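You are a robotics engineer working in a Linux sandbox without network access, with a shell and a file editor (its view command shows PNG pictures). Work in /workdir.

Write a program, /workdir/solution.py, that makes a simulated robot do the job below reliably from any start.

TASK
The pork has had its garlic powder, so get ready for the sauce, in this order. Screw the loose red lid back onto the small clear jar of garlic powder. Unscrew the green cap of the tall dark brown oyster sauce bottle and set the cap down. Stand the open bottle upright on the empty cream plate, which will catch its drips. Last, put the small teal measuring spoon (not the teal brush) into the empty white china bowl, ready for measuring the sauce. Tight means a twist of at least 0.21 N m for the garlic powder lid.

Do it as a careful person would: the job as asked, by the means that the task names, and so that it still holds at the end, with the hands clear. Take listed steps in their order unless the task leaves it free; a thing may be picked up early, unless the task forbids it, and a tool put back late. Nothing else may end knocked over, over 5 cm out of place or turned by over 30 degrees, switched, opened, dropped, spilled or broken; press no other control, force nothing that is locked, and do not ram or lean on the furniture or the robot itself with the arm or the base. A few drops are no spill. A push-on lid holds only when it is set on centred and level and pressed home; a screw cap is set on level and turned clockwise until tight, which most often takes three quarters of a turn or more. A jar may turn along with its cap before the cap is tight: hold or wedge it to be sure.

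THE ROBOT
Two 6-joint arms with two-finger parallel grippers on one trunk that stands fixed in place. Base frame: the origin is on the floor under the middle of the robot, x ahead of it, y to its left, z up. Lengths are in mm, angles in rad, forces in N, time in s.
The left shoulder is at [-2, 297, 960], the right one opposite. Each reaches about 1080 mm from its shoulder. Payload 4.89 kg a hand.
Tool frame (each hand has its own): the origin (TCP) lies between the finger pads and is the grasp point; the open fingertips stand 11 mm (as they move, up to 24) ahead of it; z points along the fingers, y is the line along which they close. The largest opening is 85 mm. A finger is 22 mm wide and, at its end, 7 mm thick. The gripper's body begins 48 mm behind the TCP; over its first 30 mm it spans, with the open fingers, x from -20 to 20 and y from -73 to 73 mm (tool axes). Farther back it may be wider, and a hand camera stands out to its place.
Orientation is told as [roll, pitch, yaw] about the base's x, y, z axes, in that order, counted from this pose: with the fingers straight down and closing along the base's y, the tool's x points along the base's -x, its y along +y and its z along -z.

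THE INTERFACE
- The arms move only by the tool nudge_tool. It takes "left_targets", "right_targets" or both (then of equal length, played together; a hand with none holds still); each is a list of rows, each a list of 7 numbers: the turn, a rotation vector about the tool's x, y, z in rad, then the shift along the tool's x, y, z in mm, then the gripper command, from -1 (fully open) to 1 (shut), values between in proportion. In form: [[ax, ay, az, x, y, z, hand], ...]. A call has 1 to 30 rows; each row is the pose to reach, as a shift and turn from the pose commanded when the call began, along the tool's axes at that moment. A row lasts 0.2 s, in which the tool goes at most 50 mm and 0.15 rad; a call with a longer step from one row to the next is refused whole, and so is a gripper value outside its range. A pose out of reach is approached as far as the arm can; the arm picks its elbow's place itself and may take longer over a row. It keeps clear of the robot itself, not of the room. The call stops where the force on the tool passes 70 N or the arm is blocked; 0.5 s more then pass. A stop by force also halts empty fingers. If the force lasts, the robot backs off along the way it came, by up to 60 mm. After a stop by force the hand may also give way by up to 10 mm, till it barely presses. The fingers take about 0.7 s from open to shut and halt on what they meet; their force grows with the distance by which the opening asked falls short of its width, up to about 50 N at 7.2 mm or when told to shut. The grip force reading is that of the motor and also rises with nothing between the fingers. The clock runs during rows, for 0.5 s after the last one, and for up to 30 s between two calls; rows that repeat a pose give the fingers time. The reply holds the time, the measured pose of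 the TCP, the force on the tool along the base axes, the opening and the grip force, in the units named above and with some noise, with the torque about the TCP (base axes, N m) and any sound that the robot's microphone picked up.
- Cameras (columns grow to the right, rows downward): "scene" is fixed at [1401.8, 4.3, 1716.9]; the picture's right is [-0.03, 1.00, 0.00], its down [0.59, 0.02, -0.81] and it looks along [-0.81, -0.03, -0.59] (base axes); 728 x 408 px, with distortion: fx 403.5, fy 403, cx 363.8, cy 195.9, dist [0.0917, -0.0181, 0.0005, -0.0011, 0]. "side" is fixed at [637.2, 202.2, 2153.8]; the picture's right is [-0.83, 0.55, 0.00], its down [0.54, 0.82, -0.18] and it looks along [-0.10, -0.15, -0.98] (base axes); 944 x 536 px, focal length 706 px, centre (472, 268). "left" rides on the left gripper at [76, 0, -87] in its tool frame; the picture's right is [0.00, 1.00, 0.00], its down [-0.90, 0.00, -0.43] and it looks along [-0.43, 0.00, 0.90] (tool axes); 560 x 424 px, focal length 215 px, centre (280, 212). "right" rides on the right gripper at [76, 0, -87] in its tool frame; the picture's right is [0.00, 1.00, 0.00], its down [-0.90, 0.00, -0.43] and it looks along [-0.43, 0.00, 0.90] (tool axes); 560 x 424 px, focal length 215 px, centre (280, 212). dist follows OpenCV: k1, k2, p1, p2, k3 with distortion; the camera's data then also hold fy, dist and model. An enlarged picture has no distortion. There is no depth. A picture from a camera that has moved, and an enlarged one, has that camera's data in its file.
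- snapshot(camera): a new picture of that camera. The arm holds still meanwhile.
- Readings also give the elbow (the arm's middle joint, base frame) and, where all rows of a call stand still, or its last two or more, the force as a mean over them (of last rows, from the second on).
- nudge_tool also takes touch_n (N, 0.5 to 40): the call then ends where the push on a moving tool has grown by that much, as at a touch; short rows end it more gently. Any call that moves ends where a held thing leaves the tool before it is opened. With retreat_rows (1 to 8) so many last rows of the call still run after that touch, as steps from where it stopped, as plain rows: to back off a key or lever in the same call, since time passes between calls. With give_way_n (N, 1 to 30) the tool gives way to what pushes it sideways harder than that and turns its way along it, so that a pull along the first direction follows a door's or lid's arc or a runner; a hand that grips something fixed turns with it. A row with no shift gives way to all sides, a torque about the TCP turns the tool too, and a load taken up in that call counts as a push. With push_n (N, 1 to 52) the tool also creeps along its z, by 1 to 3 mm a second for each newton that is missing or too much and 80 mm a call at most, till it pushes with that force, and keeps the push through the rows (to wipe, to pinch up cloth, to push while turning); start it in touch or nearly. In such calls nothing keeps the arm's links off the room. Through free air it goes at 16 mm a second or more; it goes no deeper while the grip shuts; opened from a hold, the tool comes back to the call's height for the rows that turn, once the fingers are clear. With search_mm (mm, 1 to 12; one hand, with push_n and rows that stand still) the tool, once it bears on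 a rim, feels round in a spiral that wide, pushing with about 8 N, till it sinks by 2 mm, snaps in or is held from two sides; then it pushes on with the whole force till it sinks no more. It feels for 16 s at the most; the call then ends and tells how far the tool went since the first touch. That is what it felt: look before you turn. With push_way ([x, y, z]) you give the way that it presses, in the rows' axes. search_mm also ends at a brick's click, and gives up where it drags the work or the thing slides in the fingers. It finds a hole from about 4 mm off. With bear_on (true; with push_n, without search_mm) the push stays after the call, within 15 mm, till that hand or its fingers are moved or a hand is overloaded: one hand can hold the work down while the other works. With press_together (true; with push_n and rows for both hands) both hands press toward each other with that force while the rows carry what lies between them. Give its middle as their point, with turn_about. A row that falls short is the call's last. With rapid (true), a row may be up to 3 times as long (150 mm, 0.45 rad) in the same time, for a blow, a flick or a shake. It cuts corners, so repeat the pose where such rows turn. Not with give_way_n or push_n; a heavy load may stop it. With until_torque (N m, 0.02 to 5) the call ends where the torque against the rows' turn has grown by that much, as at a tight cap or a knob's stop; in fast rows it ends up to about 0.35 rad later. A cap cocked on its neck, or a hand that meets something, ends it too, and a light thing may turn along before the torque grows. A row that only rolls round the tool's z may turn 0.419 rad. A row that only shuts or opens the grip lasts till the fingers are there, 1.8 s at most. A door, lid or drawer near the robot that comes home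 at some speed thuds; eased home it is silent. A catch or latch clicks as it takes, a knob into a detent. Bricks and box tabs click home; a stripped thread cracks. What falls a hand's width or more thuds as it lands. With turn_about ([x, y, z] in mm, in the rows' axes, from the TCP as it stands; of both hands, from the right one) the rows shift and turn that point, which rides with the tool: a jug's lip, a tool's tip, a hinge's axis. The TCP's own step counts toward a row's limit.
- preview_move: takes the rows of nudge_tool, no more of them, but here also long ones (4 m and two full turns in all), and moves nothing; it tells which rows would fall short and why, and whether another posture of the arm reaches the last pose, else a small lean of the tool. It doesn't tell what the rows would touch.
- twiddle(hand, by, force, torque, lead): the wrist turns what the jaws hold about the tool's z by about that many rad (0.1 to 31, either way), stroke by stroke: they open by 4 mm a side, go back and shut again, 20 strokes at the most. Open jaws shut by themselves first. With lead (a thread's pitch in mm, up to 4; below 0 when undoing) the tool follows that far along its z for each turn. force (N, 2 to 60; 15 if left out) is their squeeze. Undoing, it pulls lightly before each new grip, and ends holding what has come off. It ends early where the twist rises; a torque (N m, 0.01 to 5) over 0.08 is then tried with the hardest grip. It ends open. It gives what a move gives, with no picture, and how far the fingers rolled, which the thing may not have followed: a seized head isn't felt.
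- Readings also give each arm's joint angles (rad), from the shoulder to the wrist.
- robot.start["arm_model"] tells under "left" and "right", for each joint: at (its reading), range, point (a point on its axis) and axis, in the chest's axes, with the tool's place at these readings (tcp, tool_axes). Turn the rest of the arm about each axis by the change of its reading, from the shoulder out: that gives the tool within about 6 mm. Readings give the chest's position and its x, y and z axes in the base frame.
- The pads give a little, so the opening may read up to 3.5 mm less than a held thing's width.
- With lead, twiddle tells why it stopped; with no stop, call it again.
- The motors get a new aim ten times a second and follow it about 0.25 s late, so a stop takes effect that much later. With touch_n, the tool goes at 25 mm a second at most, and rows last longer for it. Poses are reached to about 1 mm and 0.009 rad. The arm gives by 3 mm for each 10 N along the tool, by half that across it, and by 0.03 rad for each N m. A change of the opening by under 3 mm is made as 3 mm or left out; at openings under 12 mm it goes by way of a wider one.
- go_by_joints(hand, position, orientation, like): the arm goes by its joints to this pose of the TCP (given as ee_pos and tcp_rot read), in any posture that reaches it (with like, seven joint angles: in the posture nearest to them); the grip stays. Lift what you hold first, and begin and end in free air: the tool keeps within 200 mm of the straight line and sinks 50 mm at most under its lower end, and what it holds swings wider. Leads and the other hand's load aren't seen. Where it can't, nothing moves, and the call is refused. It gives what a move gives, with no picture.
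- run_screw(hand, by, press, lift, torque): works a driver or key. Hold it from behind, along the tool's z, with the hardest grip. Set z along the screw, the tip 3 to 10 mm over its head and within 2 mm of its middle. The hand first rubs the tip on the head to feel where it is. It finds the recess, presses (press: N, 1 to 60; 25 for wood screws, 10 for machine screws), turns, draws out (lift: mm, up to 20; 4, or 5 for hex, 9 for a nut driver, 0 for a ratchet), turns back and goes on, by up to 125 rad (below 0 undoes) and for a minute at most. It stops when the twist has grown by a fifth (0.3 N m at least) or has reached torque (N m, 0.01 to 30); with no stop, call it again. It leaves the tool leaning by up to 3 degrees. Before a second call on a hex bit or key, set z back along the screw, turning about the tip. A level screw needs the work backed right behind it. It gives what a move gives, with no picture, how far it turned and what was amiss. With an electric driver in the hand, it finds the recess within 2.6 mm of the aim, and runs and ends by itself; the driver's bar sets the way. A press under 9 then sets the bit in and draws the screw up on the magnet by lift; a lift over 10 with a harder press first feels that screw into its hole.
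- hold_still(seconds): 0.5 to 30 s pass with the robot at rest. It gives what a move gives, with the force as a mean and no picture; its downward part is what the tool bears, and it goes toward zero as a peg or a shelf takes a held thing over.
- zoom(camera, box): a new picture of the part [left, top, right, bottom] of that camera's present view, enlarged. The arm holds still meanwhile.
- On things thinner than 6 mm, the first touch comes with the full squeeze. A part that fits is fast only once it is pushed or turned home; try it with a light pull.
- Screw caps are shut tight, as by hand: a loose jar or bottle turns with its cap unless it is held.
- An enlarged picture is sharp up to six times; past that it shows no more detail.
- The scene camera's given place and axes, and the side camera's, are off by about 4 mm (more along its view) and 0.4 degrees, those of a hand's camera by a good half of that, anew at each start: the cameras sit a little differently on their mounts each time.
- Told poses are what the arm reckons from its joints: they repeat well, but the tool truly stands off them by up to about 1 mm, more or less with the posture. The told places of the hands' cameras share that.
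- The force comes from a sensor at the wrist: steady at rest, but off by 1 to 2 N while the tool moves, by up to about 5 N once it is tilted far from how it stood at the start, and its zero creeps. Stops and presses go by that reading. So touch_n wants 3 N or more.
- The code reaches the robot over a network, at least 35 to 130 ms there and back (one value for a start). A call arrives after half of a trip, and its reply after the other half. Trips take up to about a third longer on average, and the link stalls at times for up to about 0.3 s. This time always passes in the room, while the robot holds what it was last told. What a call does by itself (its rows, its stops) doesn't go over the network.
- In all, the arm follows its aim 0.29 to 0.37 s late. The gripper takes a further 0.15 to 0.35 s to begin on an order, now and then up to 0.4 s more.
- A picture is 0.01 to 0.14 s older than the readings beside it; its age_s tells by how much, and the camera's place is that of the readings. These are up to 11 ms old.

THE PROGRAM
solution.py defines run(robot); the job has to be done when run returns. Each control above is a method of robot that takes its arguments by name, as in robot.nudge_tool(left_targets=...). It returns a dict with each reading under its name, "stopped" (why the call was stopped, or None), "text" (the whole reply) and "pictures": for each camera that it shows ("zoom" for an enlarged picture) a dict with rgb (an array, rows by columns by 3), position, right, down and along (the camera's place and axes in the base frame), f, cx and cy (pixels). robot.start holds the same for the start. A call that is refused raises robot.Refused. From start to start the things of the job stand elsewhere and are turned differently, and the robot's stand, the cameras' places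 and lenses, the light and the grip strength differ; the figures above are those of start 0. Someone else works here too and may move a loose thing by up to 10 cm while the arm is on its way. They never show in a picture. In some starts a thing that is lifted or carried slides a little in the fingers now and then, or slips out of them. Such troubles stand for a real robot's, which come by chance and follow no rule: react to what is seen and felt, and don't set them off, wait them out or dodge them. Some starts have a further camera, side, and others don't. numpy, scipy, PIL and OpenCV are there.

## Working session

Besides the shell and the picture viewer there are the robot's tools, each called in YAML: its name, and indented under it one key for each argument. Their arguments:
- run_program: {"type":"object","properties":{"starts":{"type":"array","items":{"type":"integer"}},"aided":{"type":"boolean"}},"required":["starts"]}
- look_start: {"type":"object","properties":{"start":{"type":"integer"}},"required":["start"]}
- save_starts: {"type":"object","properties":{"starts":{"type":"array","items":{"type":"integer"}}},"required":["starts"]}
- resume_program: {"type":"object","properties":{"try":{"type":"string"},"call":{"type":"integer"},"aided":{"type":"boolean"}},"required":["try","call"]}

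Start 0 reads:
t: 0.0
left_ee_pos: [370.8, 114.9, 1319.1]
left_tcp_rot: [0.0, 0.0, 0.0]
left_ft_force: [0.0, 0.0, 0.0]
left_ft_torque: [0.0, 0.0, 0.0]
left_finger_gap: 85.2
left_grip_force: 0.1
left_joint angles: [0.464, -0.084, 0.0, 1.183, 1.101, 1.571, 0.464]
left_elbow: [25.0, 429.0, 1384.0]
right_ee_pos: [364.6, -132.7, 1318.7]
right_tcp_rot: [0.0, 0.0, 0.0]
right_ft_force: [0.0, 0.0, 0.0]
right_ft_torque: [0.0, 0.0, 0.0]
right_finger_gap: 85.2
right_grip_force: 0.0
right_joint angles: [0.429, -0.122, 0.0, 1.22, 1.096, 1.569, 0.431]
right_elbow: [10.1, -434.9, 1382.0]
chest position: [-0.1, -0.1, 960.0]
chest axes: [[1.0, 0.0, 0.0], [0.0, 1.0, 0.0], [0.0, 0.0, 1.0]]
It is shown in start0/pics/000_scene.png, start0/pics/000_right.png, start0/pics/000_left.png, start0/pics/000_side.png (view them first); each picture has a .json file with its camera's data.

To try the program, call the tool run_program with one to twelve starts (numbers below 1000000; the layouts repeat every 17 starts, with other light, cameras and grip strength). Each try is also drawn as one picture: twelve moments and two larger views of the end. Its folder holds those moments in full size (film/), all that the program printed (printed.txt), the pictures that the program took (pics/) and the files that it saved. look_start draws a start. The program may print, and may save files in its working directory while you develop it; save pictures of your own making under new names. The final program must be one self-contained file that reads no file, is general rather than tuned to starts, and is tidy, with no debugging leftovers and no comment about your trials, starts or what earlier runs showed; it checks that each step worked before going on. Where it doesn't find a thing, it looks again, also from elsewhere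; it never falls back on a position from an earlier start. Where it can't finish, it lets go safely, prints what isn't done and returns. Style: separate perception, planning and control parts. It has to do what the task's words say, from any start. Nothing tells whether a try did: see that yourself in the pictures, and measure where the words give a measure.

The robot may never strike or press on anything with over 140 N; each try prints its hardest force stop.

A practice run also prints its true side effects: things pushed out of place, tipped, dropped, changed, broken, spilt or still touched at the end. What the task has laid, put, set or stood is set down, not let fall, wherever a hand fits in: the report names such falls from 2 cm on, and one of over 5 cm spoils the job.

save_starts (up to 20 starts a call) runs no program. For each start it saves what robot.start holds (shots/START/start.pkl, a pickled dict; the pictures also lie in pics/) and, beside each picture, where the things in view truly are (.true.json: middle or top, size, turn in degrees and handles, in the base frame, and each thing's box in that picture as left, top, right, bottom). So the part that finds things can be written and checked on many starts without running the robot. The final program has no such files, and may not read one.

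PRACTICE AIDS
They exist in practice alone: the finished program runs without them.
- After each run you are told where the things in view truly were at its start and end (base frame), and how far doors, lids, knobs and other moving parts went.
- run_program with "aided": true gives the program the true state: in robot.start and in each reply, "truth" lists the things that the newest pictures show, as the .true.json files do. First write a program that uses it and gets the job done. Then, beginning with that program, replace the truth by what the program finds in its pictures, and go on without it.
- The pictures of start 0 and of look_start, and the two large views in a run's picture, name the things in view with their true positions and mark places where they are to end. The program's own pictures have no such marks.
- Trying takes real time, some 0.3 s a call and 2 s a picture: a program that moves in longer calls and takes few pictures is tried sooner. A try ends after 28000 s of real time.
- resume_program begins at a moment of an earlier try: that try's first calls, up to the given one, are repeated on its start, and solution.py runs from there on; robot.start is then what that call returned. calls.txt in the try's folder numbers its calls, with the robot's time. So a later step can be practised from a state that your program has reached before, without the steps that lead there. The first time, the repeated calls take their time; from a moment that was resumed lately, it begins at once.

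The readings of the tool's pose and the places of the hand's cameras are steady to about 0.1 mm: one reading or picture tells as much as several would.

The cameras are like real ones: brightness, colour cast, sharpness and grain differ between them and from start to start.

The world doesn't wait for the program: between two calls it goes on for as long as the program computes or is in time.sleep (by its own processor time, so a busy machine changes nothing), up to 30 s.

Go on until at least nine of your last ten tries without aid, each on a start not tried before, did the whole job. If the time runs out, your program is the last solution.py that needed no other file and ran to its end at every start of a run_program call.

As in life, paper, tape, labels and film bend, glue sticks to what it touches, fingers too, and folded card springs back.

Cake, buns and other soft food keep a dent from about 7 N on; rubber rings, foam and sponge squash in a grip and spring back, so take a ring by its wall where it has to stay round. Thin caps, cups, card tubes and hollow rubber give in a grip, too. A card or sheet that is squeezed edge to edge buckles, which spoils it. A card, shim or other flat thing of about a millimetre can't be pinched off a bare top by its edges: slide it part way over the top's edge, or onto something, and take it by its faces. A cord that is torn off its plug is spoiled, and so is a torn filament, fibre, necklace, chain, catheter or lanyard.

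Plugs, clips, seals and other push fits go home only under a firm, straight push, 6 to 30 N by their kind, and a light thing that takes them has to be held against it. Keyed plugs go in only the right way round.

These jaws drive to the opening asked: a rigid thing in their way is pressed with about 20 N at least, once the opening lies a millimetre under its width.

```bash
cd /workdir; ls -laR . | head -50; cat start0/pics/*.json; nproc; free -g; python3 -V; pip list 2>/dev/null | head -80
```

```text
.:
total 16
drwxr-xr-x  4 agent agent 4096 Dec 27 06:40 .
drwxr-xr-x 22 root  root  4096 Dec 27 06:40 ..
drwxr-xr-x  2 agent agent 4096 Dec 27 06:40 pics
drwxr-xr-x  3 agent agent 4096 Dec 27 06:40 start0

./pics:
total 8
drwxr-xr-x 2 agent agent 4096 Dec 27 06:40 .
drwxr-xr-x 4 agent agent 4096 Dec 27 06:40 ..

./start0:
total 12
drwxr-xr-x 3 agent agent 4096 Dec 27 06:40 .
drwxr-xr-x 4 agent agent 4096 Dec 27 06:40 ..
drwxr-xr-x 2 agent agent 4096 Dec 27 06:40 pics

./start0/pics:
total 2212
drwxr-xr-x 2 agent agent   4096 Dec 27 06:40 .
drwxr-xr-x 3 agent agent   4096 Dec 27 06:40 ..
-rw-r--r-- 1 agent agent    195 Jan  1  1970 000_left.json
-rw-r--r-- 1 agent agent 419132 Jan  1  1970 000_left.png
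-rw-r--r-- 1 agent agent    196 Jan  1  1970 000_right.json
-rw-r--r-- 1 agent agent 416014 Jan  1  1970 000_right.png
-rw-r--r-- 1 agent agent    273 Jan  1  1970 000_scene.json
-rw-r--r-- 1 agent agent 484029 Jan  1  1970 000_scene.png
-rw-r--r-- 1 agent agent    196 Jan  1  1970 000_side.json
-rw-r--r-- 1 agent agent 912265 Jan  1  1970 000_side.png
{"position": [295.4, 116.3, 1405.8], "right": [0.0018, 1.0, -0.0002], "down": [0.9019, -0.0015, 0.4319], "along": [0.4319, -0.0009, -0.9019], "f": 215.4, "cx": 280.0, "cy": 212.0, "age_s": 0.031}{"position": [289.4, -133.4, 1405.0], "right": [0.0025, 1.0, -0.0001], "down": [0.9026, -0.0022, 0.4305], "along": [0.4305, -0.0012, -0.9026], "f": 215.4, "cx": 280.0, "cy": 212.0, "age_s": 0.054}{"position": [1401.8, 4.3, 1716.9], "right": [-0.0349, 0.9994, 0.0], "down": [0.5922, 0.0207, -0.8055], "along": [-0.805, -0.0281, -0.5926], "f": 403.5, "cx": 363.8, "cy": 195.9, "fy": 403.0, "dist": [0.0917, -0.0181, 0.0005, -0.0011, 0], "model": "radial", "age_s": 0.042}{"position": [637.2, 202.2, 2153.8], "right": [-0.8327, 0.5538, 0.0], "down": [0.5448, 0.8192, -0.1792], "along": [-0.0992, -0.1492, -0.9838], "f": 706.5, "cx": 472.0, "cy": 268.0, "age_s": 0.077}2
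               total        used        free      shared  buff/cache   available
Mem:               3           0           3           0           0           3
Swap:              0           0           0
Python 3.13.15
```

View /workdir/start0/pics/000_scene.png

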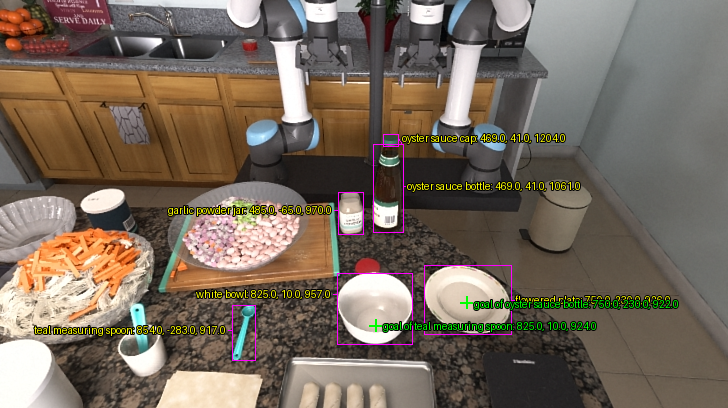

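View /workdir/start0/pics/000_side.png

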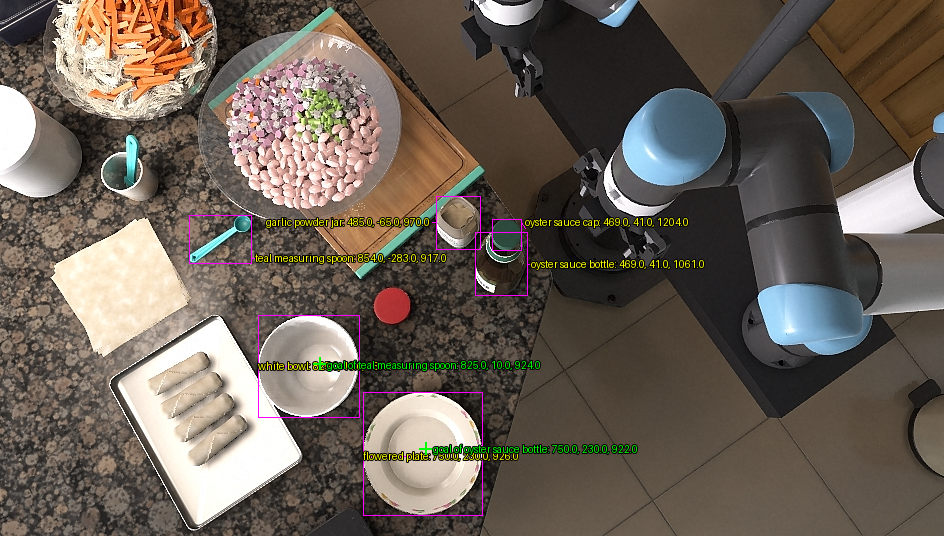

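View /workdir/start0/pics/000_left.png

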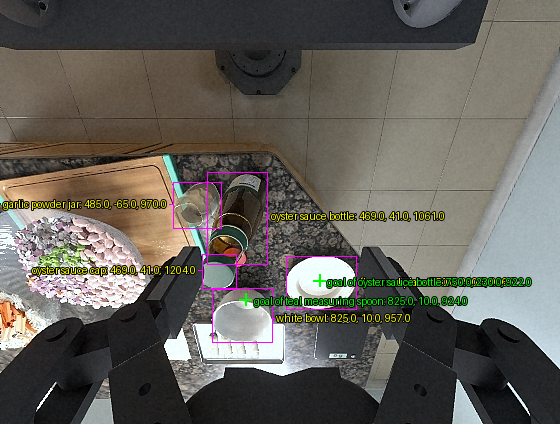

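View /workdir/start0/pics/000_right.png

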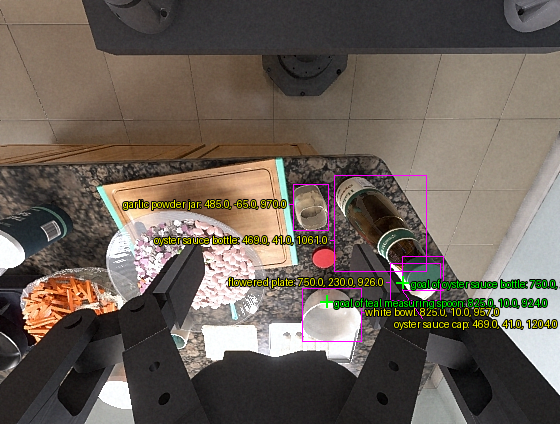

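save_starts:
  starts: [0,1,2,3,4,5,6,7,8,9,10,11,12,13,14,15,16]

```text
shots/0: start.pkl, pics/000_scene.true.json, pics/000_right.true.json, pics/000_left.true.json, pics/000_side.true.json
shots/1: start.pkl, pics/000_scene.true.json, pics/000_right.true.json, pics/000_left.true.json, pics/000_side.true.json
shots/2: start.pkl, pics/000_scene.true.json, pics/000_right.true.json, pics/000_left.true.json, pics/000_side.true.json
shots/3: start.pkl, pics/000_scene.true.json, pics/000_right.true.json, pics/000_left.true.json, pics/000_side.true.json
shots/4: start.pkl, pics/000_scene.true.json, pics/000_right.true.json, pics/000_left.true.json, pics/000_side.true.json
shots/5: start.pkl, pics/000_scene.true.json, pics/000_right.true.json, pics/000_left.true.json, pics/000_side.true.json
shots/6: start.pkl, pics/000_scene.true.json, pics/000_right.true.json, pics/000_left.true.json, pics/000_side.true.json
shots/7: start.pkl, pics/000_scene.true.json, pics/000_right.true.json, pics/000_left.true.json, pics/000_side.true.json
shots/8: start.pkl, pics/000_scene.true.json, pics/000_right.true.json, pics/000_left.true.json, pics/000_side.true.json
shots/9: start.pkl, pics/000_scene.true.json, pics/000_right.true.json, pics/000_left.true.json, pics/000_side.true.json
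shots/10: start.pkl, pics/000_scene.true.json, pics/000_right.true.json, pics/000_left.true.json, pics/000_side.true.json
shots/11: start.pkl, pics/000_scene.true.json, pics/000_right.true.json, pics/000_left.true.json, pics/000_side.true.json
shots/12: start.pkl, pics/000_scene.true.json, pics/000_right.true.json, pics/000_left.true.json, pics/000_side.true.json
shots/13: start.pkl, pics/000_scene.true.json, pics/000_right.true.json, pics/000_left.true.json, pics/000_side.true.json
shots/14: start.pkl, pics/000_scene.true.json, pics/000_right.true.json, pics/000_left.true.json, pics/000_side.true.json
shots/15: start.pkl, pics/000_scene.true.json, pics/000_right.true.json, pics/000_left.true.json, pics/000_side.true.json
shots/16: start.pkl, pics/000_scene.true.json, pics/000_right.true.json, pics/000_left.true.json, pics/000_side.true.json
```

```bash
cd /workdir; python3 -c "
import numpy, scipy, cv2, PIL; print(numpy.__version__, scipy.__version__, cv2.__version__, PIL.__version__)"; python3 -c "import matplotlib; print(matplotlib.__version__)"; python3 -c "import sklearn"; python3 -c "import torch"; ls -R shots | head -60
```

```text
2.3.5 1.16.1 4.12.0 12.3.0
shots:
0
1
10
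11
12
13
14
15
16
2
3
4
5
6
7
8
9

shots/0:
pics
start.pkl

shots/0/pics:
000_left.json
000_left.png
000_left.true.json
000_right.json
000_right.png
000_right.true.json
000_scene.json
000_scene.png
000_scene.true.json
000_side.json
000_side.png
000_side.true.json

shots/1:
pics
start.pkl

shots/1/pics:
000_left.json
000_left.png
000_left.true.json
000_right.json
000_right.png
000_right.true.json
000_scene.json
000_scene.png
000_scene.true.json
000_side.json
000_side.png
000_side.true.json

shots/10:
pics
start.pkl

shots/10/pics:Traceback (most recent call last):
  File "<string>", line 1, in <module>
    import matplotlib; print(matplotlib.__version__)
    ^^^^^^^^^^^^^^^^^
ModuleNotFoundError: No module named 'matplotlib'
Traceback (most recent call last):
  File "<string>", line 1, in <module>
    import sklearn
ModuleNotFoundError: No module named 'sklearn'
Traceback (most recent call last):
  File "<string>", line 1, in <module>
    import torch
ModuleNotFoundError: No module named 'torch'
```

```bash
cd /workdir; cat shots/0/pics/000_scene.true.json; echo; cat shots/0/pics/000_right.true.json; echo; python3 -c "
import pickle
d=pickle.load(open('shots/0/start.pkl','rb'))
for k,v in d.items():
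    if k=='pictures':
        for c,p in v.items(): print(c,{a:(b if a!='rgb' else (b.shape,b.dtype)) for a,b in p.items()})
    else: print(k,repr(v))
"
```

```text
{"time_s": 0.0, "things": [{"name": "garlic powder jar", "centre": [485.0, -65.0, 970.0], "size": [66.0, 66.0, 112.0], "yaw": 105.0, "tilt": 0, "foot_top_z": [914.0, 1026.0], "box": [338, 192, 363, 234]}, {"name": "oyster sauce bottle", "centre": [469.0, 41.0, 1061.0], "size": [84.0, 84.0, 294.0], "yaw": -1.0, "tilt": 0, "foot_top_z": [914.0, 1208.0], "box": [373, 144, 403, 232]}, {"name": "flowered plate", "centre": [750.0, 230.0, 926.0], "size": [200.0, 200.0, 24.0], "yaw": 90.0, "tilt": 0, "foot_top_z": [914.0, 938.0], "box": [424, 265, 511, 334]}, {"name": "teal measuring spoon", "centre": [854.0, -283.0, 917.0], "size": [130.0, 31.0, 14.0], "yaw": 1.0, "tilt": 5, "foot_top_z": [904.0, 930.0], "handles": [[876.0, -282.0, 919.0]], "box": [232, 305, 255, 360]}, {"name": "white bowl", "centre": [825.0, 10.0, 957.0], "size": [164.0, 160.0, 87.0], "yaw": 90.0, "tilt": 0, "foot_top_z": [914.0, 1001.0], "box": [337, 273, 412, 344]}, {"name": "oyster sauce cap", "centre": [469.0, 41.0, 1204.0], "size": [41.0, 41.0, 14.0], "yaw": -1.0, "tilt": 0, "foot_top_z": [1197.0, 1211.0], "box": [383, 134, 398, 146]}]}
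{"time_s": 0.0, "things": [{"name": "garlic powder jar", "centre": [485.0, -65.0, 970.0], "size": [66.0, 66.0, 112.0], "yaw": 105.0, "tilt": 0, "foot_top_z": [914.0, 1026.0], "box": [293, 184, 328, 230]}, {"name": "oyster sauce bottle", "centre": [469.0, 41.0, 1061.0], "size": [84.0, 84.0, 294.0], "yaw": -1.0, "tilt": 0, "foot_top_z": [914.0, 1208.0], "box": [334, 175, 426, 271]}, {"name": "flowered plate", "centre": [750.0, 230.0, 926.0], "size": [200.0, 200.0, 24.0], "yaw": 90.0, "tilt": 0, "foot_top_z": [914.0, 938.0], "box": [390, 263, 440, 300]}, {"name": "teal measuring spoon", "centre": [854.0, -283.0, 917.0], "size": [130.0, 31.0, 14.0], "yaw": 1.0, "tilt": 5, "foot_top_z": [904.0, 930.0], "handles": [[876.0, -282.0, 919.0]]}, {"name": "white bowl", "centre": [825.0, 10.0, 957.0], "size": [164.0, 160.0, 87.0], "yaw": 90.0, "tilt": 0, "foot_top_z": [914.0, 1001.0], "box": [302, 288, 361, 341]}, {"name": "oyster sauce cap", "centre": [469.0, 41.0, 1204.0], "size": [41.0, 41.0, 14.0], "yaw": -1.0, "tilt": 0, "foot_top_z": [1197.0, 1211.0], "box": [402, 256, 443, 290]}]}
stopped None
text 't: 0.0\nleft_ee_pos: [370.8, 114.9, 1319.1]\nleft_tcp_rot: [0.0, 0.0, 0.0]\nleft_ft_force: [0.0, 0.0, 0.0]\nleft_ft_torque: [0.0, 0.0, 0.0]\nleft_finger_gap: 85.2\nleft_grip_force: 0.1\nleft_joint angles: [0.464, -0.084, 0.0, 1.183, 1.101, 1.571, 0.464]\nleft_elbow: [25.0, 429.0, 1384.0]\nright_ee_pos: [364.6, -132.7, 1318.7]\nright_tcp_rot: [0.0, 0.0, 0.0]\nright_ft_force: [0.0, 0.0, 0.0]\nright_ft_torque: [0.0, 0.0, 0.0]\nright_finger_gap: 85.2\nright_grip_force: 0.0\nright_joint angles: [0.429, -0.122, 0.0, 1.22, 1.096, 1.569, 0.431]\nright_elbow: [10.1, -434.9, 1382.0]\nchest position: [-0.1, -0.1, 960.0]\nchest axes: [[1.0, 0.0, 0.0], [0.0, 1.0, 0.0], [0.0, 0.0, 1.0]]'
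t 0.0
left_ee_pos [370.8, 114.9, 1319.1]
left_tcp_rot [0.0, 0.0, 0.0]
left_ft_force [0.0, 0.0, 0.0]
left_ft_torque [0.0, 0.0, 0.0]
left_finger_gap 85.2
left_grip_force 0.1
left_joint angles [0.464, -0.084, 0.0, 1.183, 1.101, 1.571, 0.464]
left_elbow [25.0, 429.0, 1384.0]
right_ee_pos [364.6, -132.7, 1318.7]
right_tcp_rot [0.0, 0.0, 0.0]
right_ft_force [0.0, 0.0, 0.0]
right_ft_torque [0.0, 0.0, 0.0]
right_finger_gap 85.2
right_grip_force 0.0
right_joint angles [0.429, -0.122, 0.0, 1.22, 1.096, 1.569, 0.431]
right_elbow [10.1, -434.9, 1382.0]
chest position [-0.1, -0.1, 960.0]
chest axes [[1.0, 0.0, 0.0], [0.0, 1.0, 0.0], [0.0, 0.0, 1.0]]
scene {'position': array([1401.8,    4.3, 1716.9]), 'right': array([-0.0349,  0.9994,  0.    ]), 'down': array([ 0.5922,  0.0207, -0.8055]), 'along': array([-0.805 , -0.0281, -0.5926]), 'f': 403.5, 'cx': 363.8, 'cy': 195.9, 'fy': 403.0, 'dist': array([ 0.0917, -0.0181,  0.0005, -0.0011,  0.    ]), 'model': 'radial', 'age_s': 0.042, 'rgb': ((408, 728, 3), dtype('uint8'))}
right {'position': array([ 289.4, -133.4, 1405. ]), 'right': array([ 2.5e-03,  1.0e+00, -1.0e-04]), 'down': array([ 0.9026, -0.0022,  0.4305]), 'along': array([ 0.4305, -0.0012, -0.9026]), 'f': 215.4, 'cx': 280.0, 'cy': 212.0, 'age_s': 0.054, 'rgb': ((424, 560, 3), dtype('uint8'))}
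left {'position': array([ 295.4,  116.3, 1405.8]), 'right': array([ 1.8e-03,  1.0e+00, -2.0e-04]), 'down': array([ 0.9019, -0.0015,  0.4319]), 'along': array([ 4.319e-01, -9.000e-04, -9.019e-01]), 'f': 215.4, 'cx': 280.0, 'cy': 212.0, 'age_s': 0.031, 'rgb': ((424, 560, 3), dtype('uint8'))}
side {'position': array([ 637.2,  202.2, 2153.8]), 'right': array([-0.8327,  0.5538,  0.    ]), 'down': array([ 0.5448,  0.8192, -0.1792]), 'along': array([-0.0992, -0.1492, -0.9838]), 'f': 706.5, 'cx': 472.0, 'cy': 268.0, 'age_s': 0.077, 'rgb': ((536, 944, 3), dtype('uint8'))}
arm_model {'left': {'at': [0.46356, -0.08308, 0.0, 1.18403, 1.10148, 1.57149, 0.46373], 'range': [[-2.96706, 2.96706], [-1.65806, 1.95477], [0.0, 0.0], [0.03491, 2.86234], [-1.15192, 4.76475], [-2.96706, 2.96706], [-3.05433, 3.05433]], 'point': [[60.0, 420.0, 0.0], [-1.7, 296.6, 0.0], [-1.7, 296.6, 0.0], [25.4, 429.5, 423.5], [338.0, 273.2, 601.0], [281.2, 159.6, 601.0], [370.7, 115.0, 501.1]], 'axis': [[0.0, 0.0, -1.0], [0.4471, 0.8945, 0.0], [0.0, 0.0, 0.0], [0.4471, 0.8945, 0.0], [-0.4471, -0.8945, 0.0], [0.8945, -0.4471, 0.0006], [-0.0008, -0.0004, 1.0]], 'slides': [False, False, False, False, False, False, False], 'tcp': [370.9, 115.0, 359.0], 'tool_axes': [[-1.0, -0.0002, -0.0008], [-0.0002, 1.0, 0.0004], [0.0008, 0.0004, -1.0]]}, 'right': {'at': [0.4297, -0.1227, 0.0, 1.21946, 1.09624, 1.56992, 0.4304], 'range': [[-2.96706, 2.96706], [-1.65806, 1.95477], [0.0, 0.0], [0.03491, 2.86234], [-1.15192, 4.76475], [-2.96706, 2.96706], [-3.05433, 3.05433]], 'point': [[60.0, -420.0, 0.0], [2.5, -294.5, 0.0], [2.5, -294.5, 0.0], [9.8, -435.3, 421.8], [326.8, -290.0, 600.8], [273.9, -174.6, 600.8], [364.7, -132.8, 500.8]], 'axis': [[0.0, 0.0, 1.0], [-0.4166, 0.9091, 0.0], [0.0, 0.0, 0.0], [-0.4166, 0.9091, 0.0], [0.4166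, -0.9091, 0.0], [-0.9091, -0.4166, 0.0003], [-0.0006, 0.0007, -1.0]], 'slides': [False, False, False, False, False, False, False], 'tcp': [364.6, -132.7, 358.7], 'tool_axes': [[-1.0, 0.0006, 0.0006], [0.0006, 1.0, 0.0007], [-0.0006, 0.0007, -1.0]]}}
```

```bash
cd /workdir; python3 -c "
import json,glob,pickle
for s in range(17):
    d=pickle.load(open(f'shots/{s}/start.pkl','rb'))
    print('==',s,list(d['pictures']),d['left_ee_pos'],d['right_ee_pos'],d['chest position'])
    for c in ['scene','side']:
        if c in d['pictures']:
            p=d['pictures'][c]; print('  ',c,p['position'],p['along'],p['f'],p['rgb'].shape,p.get('dist'))
    T={}
    for f in glob.glob(f'shots/{s}/pics/*.true.json'):
        j=json.load(open(f))
        for t in (j if isinstance(j,list) else j.get('things',j)):
            T[t['name']]=t
    for n,t in sorted(T.items()): print('  ',{k:v for k,v in t.items() if k!='box'})
"
```

```text
== 0 ['scene', 'right', 'left', 'side'] [370.8, 114.9, 1319.1] [364.6, -132.7, 1318.7] [-0.1, -0.1, 960.0]
   scene [1401.8    4.3 1716.9] [-0.805  -0.0281 -0.5926] 403.5 (408, 728, 3) [ 0.0917 -0.0181  0.0005 -0.0011  0.    ]
   side [ 637.2  202.2 2153.8] [-0.0992 -0.1492 -0.9838] 706.5 (536, 944, 3) None
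   {'name': 'flowered plate', 'centre': [750.0, 230.0, 926.0], 'size': [200.0, 200.0, 24.0], 'yaw': 90.0, 'tilt': 0, 'foot_top_z': [914.0, 938.0]}
   {'name': 'garlic powder jar', 'centre': [485.0, -65.0, 970.0], 'size': [66.0, 66.0, 112.0], 'yaw': 105.0, 'tilt': 0, 'foot_top_z': [914.0, 1026.0]}
   {'name': 'oyster sauce bottle', 'centre': [469.0, 41.0, 1061.0], 'size': [84.0, 84.0, 294.0], 'yaw': -1.0, 'tilt': 0, 'foot_top_z': [914.0, 1208.0]}
   {'name': 'oyster sauce cap', 'centre': [469.0, 41.0, 1204.0], 'size': [41.0, 41.0, 14.0], 'yaw': -1.0, 'tilt': 0, 'foot_top_z': [1197.0, 1211.0]}
   {'name': 'teal measuring spoon', 'centre': [854.0, -283.0, 917.0], 'size': [130.0, 31.0, 14.0], 'yaw': 1.0, 'tilt': 5, 'foot_top_z': [904.0, 930.0], 'handles': [[876.0, -282.0, 919.0]]}
   {'name': 'white bowl', 'centre': [825.0, 10.0, 957.0], 'size': [164.0, 160.0, 87.0], 'yaw': 90.0, 'tilt': 0, 'foot_top_z': [914.0, 1001.0]}
== 1 ['scene', 'right', 'left', 'side'] [364.2, 133.9, 1318.6] [362.4, -139.4, 1318.9] [0.1, -0.1, 959.9]
   scene [1362.1 -512.2 1982.9] [-0.6245  0.3978 -0.6722] 494.4 (408, 728, 3) [ 0.0917 -0.0181  0.0005 -0.0011  0.    ]
   side [ 637.3  233.7 2095. ] [-0.1429 -0.2187 -0.9653] 732.5 (536, 944, 3) None
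   {'name': 'flowered plate', 'centre': [700.0, 180.0, 926.0], 'size': [200.0, 200.0, 24.0], 'yaw': 90.0, 'tilt': 0, 'foot_top_z': [914.0, 938.0]}
   {'name': 'garlic powder jar', 'centre': [435.0, -115.0, 970.0], 'size': [66.0, 66.0, 112.0], 'yaw': 105.0, 'tilt': 0, 'foot_top_z': [914.0, 1026.0]}
   {'name': 'oyster sauce bottle', 'centre': [432.0, 15.0, 1061.0], 'size': [84.0, 84.0, 294.0], 'yaw': 94.0, 'tilt': 0, 'foot_top_z': [914.0, 1208.0]}
   {'name': 'oyster sauce cap', 'centre': [432.0, 15.0, 1204.0], 'size': [41.0, 41.0, 14.0], 'yaw': 94.0, 'tilt': 0, 'foot_top_z': [1197.0, 1211.0]}
   {'name': 'teal measuring spoon', 'centre': [788.0, -178.0, 917.0], 'size': [130.0, 31.0, 14.0], 'yaw': 3.0, 'tilt': 5, 'foot_top_z': [904.0, 930.0], 'handles': [[810.0, -177.0, 919.0]]}
   {'name': 'white bowl', 'centre': [775.0, -40.0, 957.0], 'size': [164.0, 160.0, 87.0], 'yaw': 90.0, 'tilt': 0, 'foot_top_z': [914.0, 1001.0]}
== 2 ['scene', 'right', 'left', 'side'] [371.7, 112.0, 1319.3] [334.9, -195.7, 1319.1] [-0.0, -0.0, 960.2]
   scene [1093.1  541.7 1691.3] [-0.495  -0.6391 -0.5887] 460.0 (408, 728, 3) [ 0.0917 -0.0181  0.0005 -0.0011  0.    ]
   side [ 688.2 -135.3 2139.5] [-0.0744  0.1018 -0.992 ] 501.0 (536, 944, 3) None
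   {'name': 'flowered plate', 'centre': [750.0, 130.0, 926.0], 'size': [200.0, 200.0, 24.0], 'yaw': 90.0, 'tilt': 0, 'foot_top_z': [914.0, 938.0]}
   {'name': 'garlic powder jar', 'centre': [517.0, -116.0, 970.0], 'size': [66.0, 66.0, 112.0], 'yaw': -84.0, 'tilt': 0, 'foot_top_z': [914.0, 1026.0]}
   {'name': 'oyster sauce bottle', 'centre': [544.0, -17.0, 1061.0], 'size': [84.0, 84.0, 294.0], 'yaw': 101.0, 'tilt': 0, 'foot_top_z': [914.0, 1208.0]}
   {'name': 'oyster sauce cap', 'centre': [544.0, -17.0, 1204.0], 'size': [41.0, 41.0, 14.0], 'yaw': 101.0, 'tilt': 0, 'foot_top_z': [1197.0, 1211.0]}
   {'name': 'teal measuring spoon', 'centre': [857.0, -357.0, 917.0], 'size': [130.0, 31.0, 14.0], 'yaw': -96.0, 'tilt': 5, 'foot_top_z': [904.0, 930.0], 'handles': [[854.0, -378.0, 919.0]]}
   {'name': 'white bowl', 'centre': [825.0, -90.0, 957.0], 'size': [164.0, 160.0, 87.0], 'yaw': 90.0, 'tilt': 0, 'foot_top_z': [914.0, 1001.0]}
== 3 ['scene', 'right', 'left', 'side'] [374.2, 102.8, 1318.8] [341.0, -183.6, 1364.0] [-0.0, 0.0, 960.0]
   scene [1170.7 -442.5 1869.9] [-0.5204  0.3777 -0.7659] 335.3 (408, 728, 3) [ 0.0917 -0.0181  0.0005 -0.0011  0.    ]
   side [ 720.3   14.1 2160.1] [-0.1418 -0.0974 -0.9851] 654.3 (536, 944, 3) None
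   {'name': 'flowered plate', 'centre': [750.0, 180.0, 926.0], 'size': [200.0, 200.0, 24.0], 'yaw': 90.0, 'tilt': 0, 'foot_top_z': [914.0, 938.0]}
   {'name': 'garlic powder jar', 'centre': [496.0, -72.0, 970.0], 'size': [66.0, 66.0, 112.0], 'yaw': -167.0, 'tilt': 0, 'foot_top_z': [914.0, 1026.0]}
   {'name': 'oyster sauce bottle', 'centre': [541.0, 46.0, 1061.0], 'size': [84.0, 84.0, 294.0], 'yaw': 25.0, 'tilt': 0, 'foot_top_z': [914.0, 1208.0]}
   {'name': 'oyster sauce cap', 'centre': [541.0, 46.0, 1204.0], 'size': [41.0, 41.0, 14.0], 'yaw': 25.0, 'tilt': 0, 'foot_top_z': [1197.0, 1211.0]}
   {'name': 'teal measuring spoon', 'centre': [875.0, -309.0, 917.0], 'size': [130.0, 31.0, 14.0], 'yaw': -115.0, 'tilt': 5, 'foot_top_z': [904.0, 930.0], 'handles': [[865.0, -329.0, 919.0]]}
   {'name': 'white bowl', 'centre': [825.0, -40.0, 957.0], 'size': [164.0, 160.0, 87.0], 'yaw': 90.0, 'tilt': 0, 'foot_top_z': [914.0, 1001.0]}
== 4 ['scene', 'right', 'left', 'side'] [371.8, 111.1, 1319.3] [329.9, -203.8, 1318.2] [0.1, -0.0, 959.8]
   scene [ 824.9 -659.3 1941.9] [-0.2545  0.5147 -0.8187] 343.5 (408, 728, 3) [ 0.0917 -0.0181  0.0005 -0.0011  0.    ]
   side [ 493.7 -150.9 2180.6] [ 0.0114  0.0517 -0.9986] 574.4 (536, 944, 3) None
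   {'name': 'flowered plate', 'centre': [700.0, 180.0, 926.0], 'size': [200.0, 200.0, 24.0], 'yaw': 90.0, 'tilt': 0, 'foot_top_z': [914.0, 938.0]}
   {'name': 'frosted glass bowl', 'centre': [574.0, -380.0, 992.0], 'size': [338.0, 333.0, 125.0], 'yaw': 90.0, 'tilt': 0, 'foot_top_z': [930.0, 1055.0]}
   {'name': 'garlic powder jar', 'centre': [441.0, -76.0, 970.0], 'size': [66.0, 66.0, 112.0], 'yaw': 75.0, 'tilt': 0, 'foot_top_z': [914.0, 1026.0]}
   {'name': 'oyster sauce bottle', 'centre': [467.0, 47.0, 1061.0], 'size': [84.0, 84.0, 294.0], 'yaw': 155.0, 'tilt': 0, 'foot_top_z': [914.0, 1208.0]}
   {'name': 'oyster sauce cap', 'centre': [467.0, 47.0, 1204.0], 'size': [41.0, 41.0, 14.0], 'yaw': 155.0, 'tilt': 0, 'foot_top_z': [1197.0, 1211.0]}
   {'name': 'teal measuring spoon', 'centre': [817.0, -381.0, 917.0], 'size': [130.0, 31.0, 14.0], 'yaw': -84.0, 'tilt': 5, 'foot_top_z': [904.0, 930.0], 'handles': [[819.0, -402.0, 919.0]]}
   {'name': 'white bowl', 'centre': [775.0, -40.0, 957.0], 'size': [164.0, 160.0, 87.0], 'yaw': 90.0, 'tilt': 0, 'foot_top_z': [914.0, 1001.0]}
== 5 ['scene', 'right', 'left', 'side'] [354.5, 157.8, 1319.0] [339.7, -189.5, 1366.9] [-0.1, 0.0, 960.0]
   scene [ 965.1 -499.4 1923.8] [-0.3894  0.4243 -0.8175] 337.8 (408, 728, 3) [ 0.0917 -0.0181  0.0005 -0.0011  0.    ]
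   side [ 225.7  -10.4 2093.2] [ 0.3147 -0.0135 -0.9491] 679.7 (536, 944, 3) None
   {'name': 'flowered plate', 'centre': [700.0, 180.0, 926.0], 'size': [200.0, 200.0, 24.0], 'yaw': 90.0, 'tilt': 0, 'foot_top_z': [914.0, 938.0]}
   {'name': 'garlic powder jar', 'centre': [487.0, -66.0, 970.0], 'size': [66.0, 66.0, 112.0], 'yaw': 12.0, 'tilt': 0, 'foot_top_z': [914.0, 1026.0]}
   {'name': 'oyster sauce bottle', 'centre': [490.0, 51.0, 1061.0], 'size': [84.0, 84.0, 294.0], 'yaw': -148.0, 'tilt': 0, 'foot_top_z': [914.0, 1208.0]}
   {'name': 'oyster sauce cap', 'centre': [490.0, 51.0, 1204.0], 'size': [41.0, 41.0, 14.0], 'yaw': -148.0, 'tilt': 0, 'foot_top_z': [1197.0, 1211.0]}
   {'name': 'teal measuring spoon', 'centre': [785.0, -318.0, 917.0], 'size': [130.0, 31.0, 14.0], 'yaw': 142.0, 'tilt': 5, 'foot_top_z': [904.0, 930.0], 'handles': [[768.0, -304.0, 919.0]]}
   {'name': 'white bowl', 'centre': [775.0, -40.0, 957.0], 'size': [164.0, 160.0, 87.0], 'yaw': 90.0, 'tilt': 0, 'foot_top_z': [914.0, 1001.0]}
== 6 ['scene', 'right', 'left', 'side'] [357.5, 150.8, 1318.8] [354.4, -158.4, 1318.8] [0.0, 0.1, 960.1]
   scene [ 949.1 -407.7 1968.5] [-0.3359  0.3803 -0.8617] 359.5 (408, 728, 3) [ 0.0917 -0.0181  0.0005 -0.0011  0.    ]
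   side [ 393.   -62.3 2131.2] [ 0.1606  0.0473 -0.9859] 626.5 (536, 944, 3) None
   {'name': 'flowered plate', 'centre': [750.0, 230.0, 926.0], 'size': [200.0, 200.0, 24.0], 'yaw': 90.0, 'tilt': 0, 'foot_top_z': [914.0, 938.0]}
   {'name': 'garlic powder jar', 'centre': [456.0, 60.0, 970.0], 'size': [66.0, 66.0, 112.0], 'yaw': -146.0, 'tilt': 0, 'foot_top_z': [914.0, 1026.0]}
   {'name': 'oyster sauce bottle', 'centre': [570.0, 90.0, 1061.0], 'size': [84.0, 84.0, 294.0], 'yaw': 90.0, 'tilt': 0, 'foot_top_z': [914.0, 1208.0]}
   {'name': 'oyster sauce cap', 'centre': [570.0, 90.0, 1204.0], 'size': [41.0, 41.0, 14.0], 'yaw': 90.0, 'tilt': 0, 'foot_top_z': [1197.0, 1211.0]}
   {'name': 'teal measuring spoon', 'centre': [809.0, -294.0, 917.0], 'size': [130.0, 31.0, 14.0], 'yaw': -93.0, 'tilt': 5, 'foot_top_z': [904.0, 930.0], 'handles': [[808.0, -316.0, 919.0]]}
   {'name': 'white bowl', 'centre': [825.0, 10.0, 957.0], 'size': [164.0, 160.0, 87.0], 'yaw': 90.0, 'tilt': 0, 'foot_top_z': [914.0, 1001.0]}
== 7 ['scene', 'right', 'left', 'side'] [346.5, 175.3, 1318.5] [367.5, -125.4, 1318.5] [0.0, 0.1, 960.1]
   scene [ 930.4  439.2 1984.5] [-0.3039 -0.4326 -0.8488] 504.9 (408, 728, 3) [ 0.0917 -0.0181  0.0005 -0.0011  0.    ]
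   side [ 797.6 -147.3 2145.9] [-0.1311  0.1724 -0.9763] 476.5 (536, 944, 3) None
   {'name': 'flowered plate', 'centre': [800.0, 180.0, 926.0], 'size': [200.0, 200.0, 24.0], 'yaw': 90.0, 'tilt': 0, 'foot_top_z': [914.0, 938.0]}
   {'name': 'garlic powder jar', 'centre': [494.0, -41.0, 970.0], 'size': [66.0, 66.0, 112.0], 'yaw': -134.0, 'tilt': 0, 'foot_top_z': [914.0, 1026.0]}
   {'name': 'oyster sauce bottle', 'centre': [618.0, 68.0, 1061.0], 'size': [84.0, 84.0, 294.0], 'yaw': 139.0, 'tilt': 0, 'foot_top_z': [914.0, 1208.0]}
   {'name': 'oyster sauce cap', 'centre': [618.0, 68.0, 1204.0], 'size': [41.0, 41.0, 14.0], 'yaw': 139.0, 'tilt': 0, 'foot_top_z': [1197.0, 1211.0]}
   {'name': 'teal measuring spoon', 'centre': [925.0, -284.0, 917.0], 'size': [130.0, 31.0, 14.0], 'yaw': 96.0, 'tilt': 5, 'foot_top_z': [904.0, 930.0], 'handles': [[922.0, -262.0, 919.0]]}
   {'name': 'white bowl', 'centre': [875.0, -40.0, 957.0], 'size': [164.0, 160.0, 87.0], 'yaw': 90.0, 'tilt': 0, 'foot_top_z': [914.0, 1001.0]}
== 8 ['scene', 'right', 'left', 'side'] [366.7, 126.2, 1348.1] [336.3, -193.2, 1377.1] [0.0, 0.2, 959.9]
   scene [ 982.7 -684.8 1836.1] [-0.3727  0.556  -0.7429] 332.4 (408, 728, 3) [ 0.0917 -0.0181  0.0005 -0.0011  0.    ]
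   side [ 951.8  -75.1 2082.8] [-0.4119 -0.0118 -0.9111] 536.9 (536, 944, 3) None
   {'name': 'flowered plate', 'centre': [750.0, 180.0, 926.0], 'size': [200.0, 200.0, 24.0], 'yaw': 90.0, 'tilt': 0, 'foot_top_z': [914.0, 938.0]}
   {'name': 'garlic powder jar', 'centre': [540.0, -65.0, 970.0], 'size': [66.0, 66.0, 112.0], 'yaw': 131.0, 'tilt': 0, 'foot_top_z': [914.0, 1026.0]}
   {'name': 'oyster sauce bottle', 'centre': [496.0, 53.0, 1061.0], 'size': [84.0, 84.0, 294.0], 'yaw': 82.0, 'tilt': 0, 'foot_top_z': [914.0, 1208.0]}
   {'name': 'oyster sauce cap', 'centre': [496.0, 53.0, 1204.0], 'size': [41.0, 41.0, 14.0], 'yaw': 82.0, 'tilt': 0, 'foot_top_z': [1197.0, 1211.0]}
   {'name': 'teal measuring spoon', 'centre': [809.0, -388.0, 917.0], 'size': [130.0, 31.0, 14.0], 'yaw': -105.0, 'tilt': 5, 'foot_top_z': [904.0, 930.0], 'handles': [[804.0, -409.0, 919.0]]}
   {'name': 'white bowl', 'centre': [825.0, -40.0, 957.0], 'size': [164.0, 160.0, 87.0], 'yaw': 90.0, 'tilt': 0, 'foot_top_z': [914.0, 1001.0]}
== 9 ['scene', 'right', 'left', 'side'] [342.3, 182.5, 1318.9] [372.1, -110.2, 1352.4] [0.1, 0.2, 960.2]
   scene [ 868.8 -460.2 1926. ] [-0.2824  0.4587 -0.8425] 370.8 (408, 728, 3) [ 0.0917 -0.0181  0.0005 -0.0011  0.    ]
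   side [ 505.5  236.9 2085.5] [ 0.0378 -0.1984 -0.9794] 736.3 (536, 944, 3) None
   {'name': 'flowered plate', 'centre': [750.0, 230.0, 926.0], 'size': [200.0, 200.0, 24.0], 'yaw': 90.0, 'tilt': 0, 'foot_top_z': [914.0, 938.0]}
   {'name': 'garlic powder jar', 'centre': [505.0, -6.0, 970.0], 'size': [66.0, 66.0, 112.0], 'yaw': -9.0, 'tilt': 0, 'foot_top_z': [914.0, 1026.0]}
   {'name': 'oyster sauce bottle', 'centre': [545.0, 97.0, 1061.0], 'size': [84.0, 84.0, 294.0], 'yaw': -12.0, 'tilt': 0, 'foot_top_z': [914.0, 1208.0]}
   {'name': 'oyster sauce cap', 'centre': [545.0, 97.0, 1204.0], 'size': [41.0, 41.0, 14.0], 'yaw': -12.0, 'tilt': 0, 'foot_top_z': [1197.0, 1211.0]}
   {'name': 'teal measuring spoon', 'centre': [813.0, -224.0, 917.0], 'size': [130.0, 31.0, 14.0], 'yaw': -84.0, 'tilt': 5, 'foot_top_z': [904.0, 930.0], 'handles': [[815.0, -246.0, 919.0]]}
   {'name': 'white bowl', 'centre': [825.0, 10.0, 957.0], 'size': [164.0, 160.0, 87.0], 'yaw': 90.0, 'tilt': 0, 'foot_top_z': [914.0, 1001.0]}
== 10 ['scene', 'right', 'left', 'side'] [354.5, 159.0, 1318.9] [338.3, -190.1, 1318.9] [-0.1, -0.1, 959.9]
   scene [1640.1    6.6 1989.8] [-0.7734 -0.0938 -0.6269] 557.1 (408, 728, 3) [ 0.0917 -0.0181  0.0005 -0.0011  0.    ]
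   side [ 675.4  -62.9 2178.2] [-0.1173 -0.0378 -0.9924] 697.1 (536, 944, 3) None
   {'name': 'flowered plate', 'centre': [750.0, 180.0, 926.0], 'size': [200.0, 200.0, 24.0], 'yaw': 90.0, 'tilt': 0, 'foot_top_z': [914.0, 938.0]}
   {'name': 'garlic powder jar', 'centre': [468.0, -55.0, 970.0], 'size': [66.0, 66.0, 112.0], 'yaw': 140.0, 'tilt': 0, 'foot_top_z': [914.0, 1026.0]}
   {'name': 'oyster sauce bottle', 'centre': [571.0, 51.0, 1061.0], 'size': [84.0, 84.0, 294.0], 'yaw': -90.0, 'tilt': 0, 'foot_top_z': [914.0, 1208.0]}
   {'name': 'oyster sauce cap', 'centre': [571.0, 51.0, 1204.0], 'size': [41.0, 41.0, 14.0], 'yaw': -90.0, 'tilt': 0, 'foot_top_z': [1197.0, 1211.0]}
   {'name': 'teal measuring spoon', 'centre': [837.0, -384.0, 917.0], 'size': [130.0, 31.0, 14.0], 'yaw': -115.0, 'tilt': 5, 'foot_top_z': [904.0, 930.0], 'handles': [[828.0, -404.0, 919.0]]}
   {'name': 'white bowl', 'centre': [825.0, -40.0, 957.0], 'size': [164.0, 160.0, 87.0], 'yaw': 90.0, 'tilt': 0, 'foot_top_z': [914.0, 1001.0]}
== 11 ['scene', 'right', 'left', 'side'] [357.4, 150.4, 1319.2] [338.7, -188.7, 1354.0] [0.2, -0.1, 960.0]
   scene [ 973.5 -593.8 1943.8] [-0.3401  0.46   -0.8202] 339.1 (408, 728, 3) [ 0.0917 -0.0181  0.0005 -0.0011  0.    ]
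   side [ 791.3  -30.  2169.1] [-0.2168 -0.0702 -0.9737] 687.4 (536, 944, 3) None
   {'name': 'flowered plate', 'centre': [750.0, 180.0, 926.0], 'size': [200.0, 200.0, 24.0], 'yaw': 90.0, 'tilt': 0, 'foot_top_z': [914.0, 938.0]}
   {'name': 'garlic powder jar', 'centre': [464.0, -44.0, 970.0], 'size': [66.0, 66.0, 112.0], 'yaw': 7.0, 'tilt': 0, 'foot_top_z': [914.0, 1026.0]}
   {'name': 'oyster sauce bottle', 'centre': [573.0, 66.0, 1061.0], 'size': [84.0, 84.0, 294.0], 'yaw': -131.0, 'tilt': 0, 'foot_top_z': [914.0, 1208.0]}
   {'name': 'oyster sauce cap', 'centre': [573.0, 66.0, 1204.0], 'size': [41.0, 41.0, 14.0], 'yaw': -131.0, 'tilt': 0, 'foot_top_z': [1197.0, 1211.0]}
   {'name': 'teal measuring spoon', 'centre': [855.0, -370.0, 917.0], 'size': [130.0, 31.0, 14.0], 'yaw': 27.0, 'tilt': 5, 'foot_top_z': [904.0, 930.0], 'handles': [[874.0, -360.0, 919.0]]}
   {'name': 'white bowl', 'centre': [825.0, -40.0, 957.0], 'size': [164.0, 160.0, 87.0], 'yaw': 90.0, 'tilt': 0, 'foot_top_z': [914.0, 1001.0]}
== 12 ['scene', 'right', 'left', 'side'] [367.8, 123.5, 1360.6] [352.1, -163.1, 1371.9] [0.2, 0.1, 959.9]
   scene [1111.2 -516.  1724.3] [-0.5501  0.5114 -0.6602] 349.8 (408, 728, 3) [ 0.0917 -0.0181  0.0005 -0.0011  0.    ]
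   side [ 611.1   45.2 2132.8] [-0.0754 -0.0731 -0.9945] 603.0 (536, 944, 3) None
   {'name': 'flowered plate', 'centre': [700.0, 230.0, 926.0], 'size': [200.0, 200.0, 24.0], 'yaw': 90.0, 'tilt': 0, 'foot_top_z': [914.0, 938.0]}
   {'name': 'garlic powder jar', 'centre': [435.0, -65.0, 970.0], 'size': [66.0, 66.0, 112.0], 'yaw': 105.0, 'tilt': 0, 'foot_top_z': [914.0, 1026.0]}
   {'name': 'oyster sauce bottle', 'centre': [468.0, 50.0, 1061.0], 'size': [84.0, 84.0, 294.0], 'yaw': 34.0, 'tilt': 0, 'foot_top_z': [914.0, 1208.0]}
   {'name': 'oyster sauce cap', 'centre': [468.0, 50.0, 1204.0], 'size': [41.0, 41.0, 14.0], 'yaw': 34.0, 'tilt': 0, 'foot_top_z': [1197.0, 1211.0]}
   {'name': 'teal measuring spoon', 'centre': [763.0, -263.0, 917.0], 'size': [130.0, 31.0, 14.0], 'yaw': -75.0, 'tilt': 5, 'foot_top_z': [904.0, 930.0], 'handles': [[769.0, -285.0, 919.0]]}
   {'name': 'white bowl', 'centre': [775.0, 10.0, 957.0], 'size': [164.0, 160.0, 87.0], 'yaw': 90.0, 'tilt': 0, 'foot_top_z': [914.0, 1001.0]}
== 13 ['scene', 'right', 'left', 'side'] [353.3, 160.3, 1352.6] [344.6, -179.1, 1319.0] [0.0, 0.0, 960.2]
   scene [1210.6 -291.5 1969.7] [-0.4998  0.251  -0.829 ] 333.1 (408, 728, 3) [ 0.0917 -0.0181  0.0005 -0.0011  0.    ]
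   side [ 624.9 -174.8 2172.6] [-0.0106  0.1058 -0.9943] 676.2 (536, 944, 3) None
   {'name': 'flowered plate', 'centre': [800.0, 180.0, 926.0], 'size': [200.0, 200.0, 24.0], 'yaw': 90.0, 'tilt': 0, 'foot_top_z': [914.0, 938.0]}
   {'name': 'garlic powder jar', 'centre': [557.0, -65.0, 970.0], 'size': [66.0, 66.0, 112.0], 'yaw': 96.0, 'tilt': 0, 'foot_top_z': [914.0, 1026.0]}
   {'name': 'oyster sauce bottle', 'centre': [585.0, 51.0, 1061.0], 'size': [84.0, 84.0, 294.0], 'yaw': -73.0, 'tilt': 0, 'foot_top_z': [914.0, 1208.0]}
   {'name': 'oyster sauce cap', 'centre': [585.0, 51.0, 1204.0], 'size': [41.0, 41.0, 14.0], 'yaw': -73.0, 'tilt': 0, 'foot_top_z': [1197.0, 1211.0]}
   {'name': 'teal measuring spoon', 'centre': [964.0, -324.0, 917.0], 'size': [130.0, 31.0, 14.0], 'yaw': -97.0, 'tilt': 5, 'foot_top_z': [904.0, 930.0], 'handles': [[961.0, -346.0, 919.0]]}
   {'name': 'white bowl', 'centre': [875.0, -40.0, 957.0], 'size': [164.0, 160.0, 87.0], 'yaw': 90.0, 'tilt': 0, 'foot_top_z': [914.0, 1001.0]}
== 14 ['scene', 'right', 'left', 'side'] [361.4, 141.5, 1319.2] [355.6, -156.5, 1319.1] [0.0, -0.0, 959.9]
   scene [1458.4  152.7 1647.1] [-0.8113 -0.2401 -0.5331] 449.2 (408, 728, 3) [ 0.0917 -0.0181  0.0005 -0.0011  0.    ]
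   side [ 811.6 -161.5 2126.5] [-0.1332  0.1663 -0.977 ] 513.2 (536, 944, 3) None
   {'name': 'flowered plate', 'centre': [800.0, 180.0, 926.0], 'size': [200.0, 200.0, 24.0], 'yaw': 90.0, 'tilt': 0, 'foot_top_z': [914.0, 938.0]}
   {'name': 'garlic powder jar', 'centre': [545.0, -55.0, 970.0], 'size': [66.0, 66.0, 112.0], 'yaw': -164.0, 'tilt': 0, 'foot_top_z': [914.0, 1026.0]}
   {'name': 'oyster sauce bottle', 'centre': [620.0, 40.0, 1061.0], 'size': [84.0, 84.0, 294.0], 'yaw': 90.0, 'tilt': 0, 'foot_top_z': [914.0, 1208.0]}
   {'name': 'oyster sauce cap', 'centre': [620.0, 40.0, 1204.0], 'size': [41.0, 41.0, 14.0], 'yaw': 90.0, 'tilt': 0, 'foot_top_z': [1197.0, 1211.0]}
   {'name': 'teal measuring spoon', 'centre': [890.0, -293.0, 917.0], 'size': [130.0, 31.0, 14.0], 'yaw': -164.0, 'tilt': 5, 'foot_top_z': [904.0, 930.0], 'handles': [[869.0, -299.0, 919.0]]}
   {'name': 'white bowl', 'centre': [875.0, -40.0, 957.0], 'size': [164.0, 160.0, 87.0], 'yaw': 90.0, 'tilt': 0, 'foot_top_z': [914.0, 1001.0]}
== 15 ['scene', 'right', 'left', 'side'] [353.6, 159.1, 1374.3] [349.9, -166.9, 1346.8] [-0.0, -0.1, 960.1]
   scene [1279.5 -392.8 1735.5] [-0.6411  0.3886 -0.6618] 346.2 (408, 728, 3) [ 0.0917 -0.0181  0.0005 -0.0011  0.    ]
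   side [6.851e+02 3.000e-01 2.162e+03] [-0.1215  0.0311 -0.9921] 561.6 (536, 944, 3) None
   {'name': 'flowered plate', 'centre': [750.0, 230.0, 926.0], 'size': [200.0, 200.0, 24.0], 'yaw': 90.0, 'tilt': 0, 'foot_top_z': [914.0, 938.0]}
   {'name': 'garlic powder jar', 'centre': [485.0, -65.0, 970.0], 'size': [66.0, 66.0, 112.0], 'yaw': 105.0, 'tilt': 0, 'foot_top_z': [914.0, 1026.0]}
   {'name': 'oyster sauce bottle', 'centre': [539.0, 67.0, 1061.0], 'size': [84.0, 84.0, 294.0], 'yaw': -163.0, 'tilt': 0, 'foot_top_z': [914.0, 1208.0]}
   {'name': 'oyster sauce cap', 'centre': [539.0, 67.0, 1204.0], 'size': [41.0, 41.0, 14.0], 'yaw': -163.0, 'tilt': 0, 'foot_top_z': [1197.0, 1211.0]}
   {'name': 'teal measuring spoon', 'centre': [858.0, -246.0, 917.0], 'size': [130.0, 31.0, 14.0], 'yaw': -38.0, 'tilt': 5, 'foot_top_z': [904.0, 930.0], 'handles': [[875.0, -259.0, 919.0]]}
   {'name': 'white bowl', 'centre': [825.0, 10.0, 957.0], 'size': [164.0, 160.0, 87.0], 'yaw': 90.0, 'tilt': 0, 'foot_top_z': [914.0, 1001.0]}
== 16 ['scene', 'right', 'left', 'side'] [354.4, 158.4, 1319.0] [372.4, -108.6, 1318.7] [-0.1, -0.0, 960.1]
   scene [1259.9  216.3 1798.3] [-0.6657 -0.2807 -0.6914] 424.8 (408, 728, 3) [ 0.0917 -0.0181  0.0005 -0.0011  0.    ]
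   side [ 690.9 -129.5 2136.7] [-0.1066  0.2016 -0.9736] 438.6 (536, 944, 3) None
   {'name': 'flowered plate', 'centre': [750.0, 230.0, 926.0], 'size': [200.0, 200.0, 24.0], 'yaw': 90.0, 'tilt': 0, 'foot_top_z': [914.0, 938.0]}
   {'name': 'garlic powder jar', 'centre': [445.0, 9.0, 970.0], 'size': [66.0, 66.0, 112.0], 'yaw': 136.0, 'tilt': 0, 'foot_top_z': [914.0, 1026.0]}
   {'name': 'oyster sauce bottle', 'centre': [570.0, 90.0, 1061.0], 'size': [84.0, 84.0, 294.0], 'yaw': 90.0, 'tilt': 0, 'foot_top_z': [914.0, 1208.0]}
   {'name': 'oyster sauce cap', 'centre': [570.0, 90.0, 1204.0], 'size': [41.0, 41.0, 14.0], 'yaw': 90.0, 'tilt': 0, 'foot_top_z': [1197.0, 1211.0]}
   {'name': 'teal measuring spoon', 'centre': [805.0, -301.0, 917.0], 'size': [130.0, 31.0, 14.0], 'yaw': 82.0, 'tilt': 5, 'foot_top_z': [904.0, 930.0], 'handles': [[808.0, -280.0, 919.0]]}
   {'name': 'white bowl', 'centre': [825.0, 10.0, 957.0], 'size': [164.0, 160.0, 87.0], 'yaw': 90.0, 'tilt': 0, 'foot_top_z': [914.0, 1001.0]}
```

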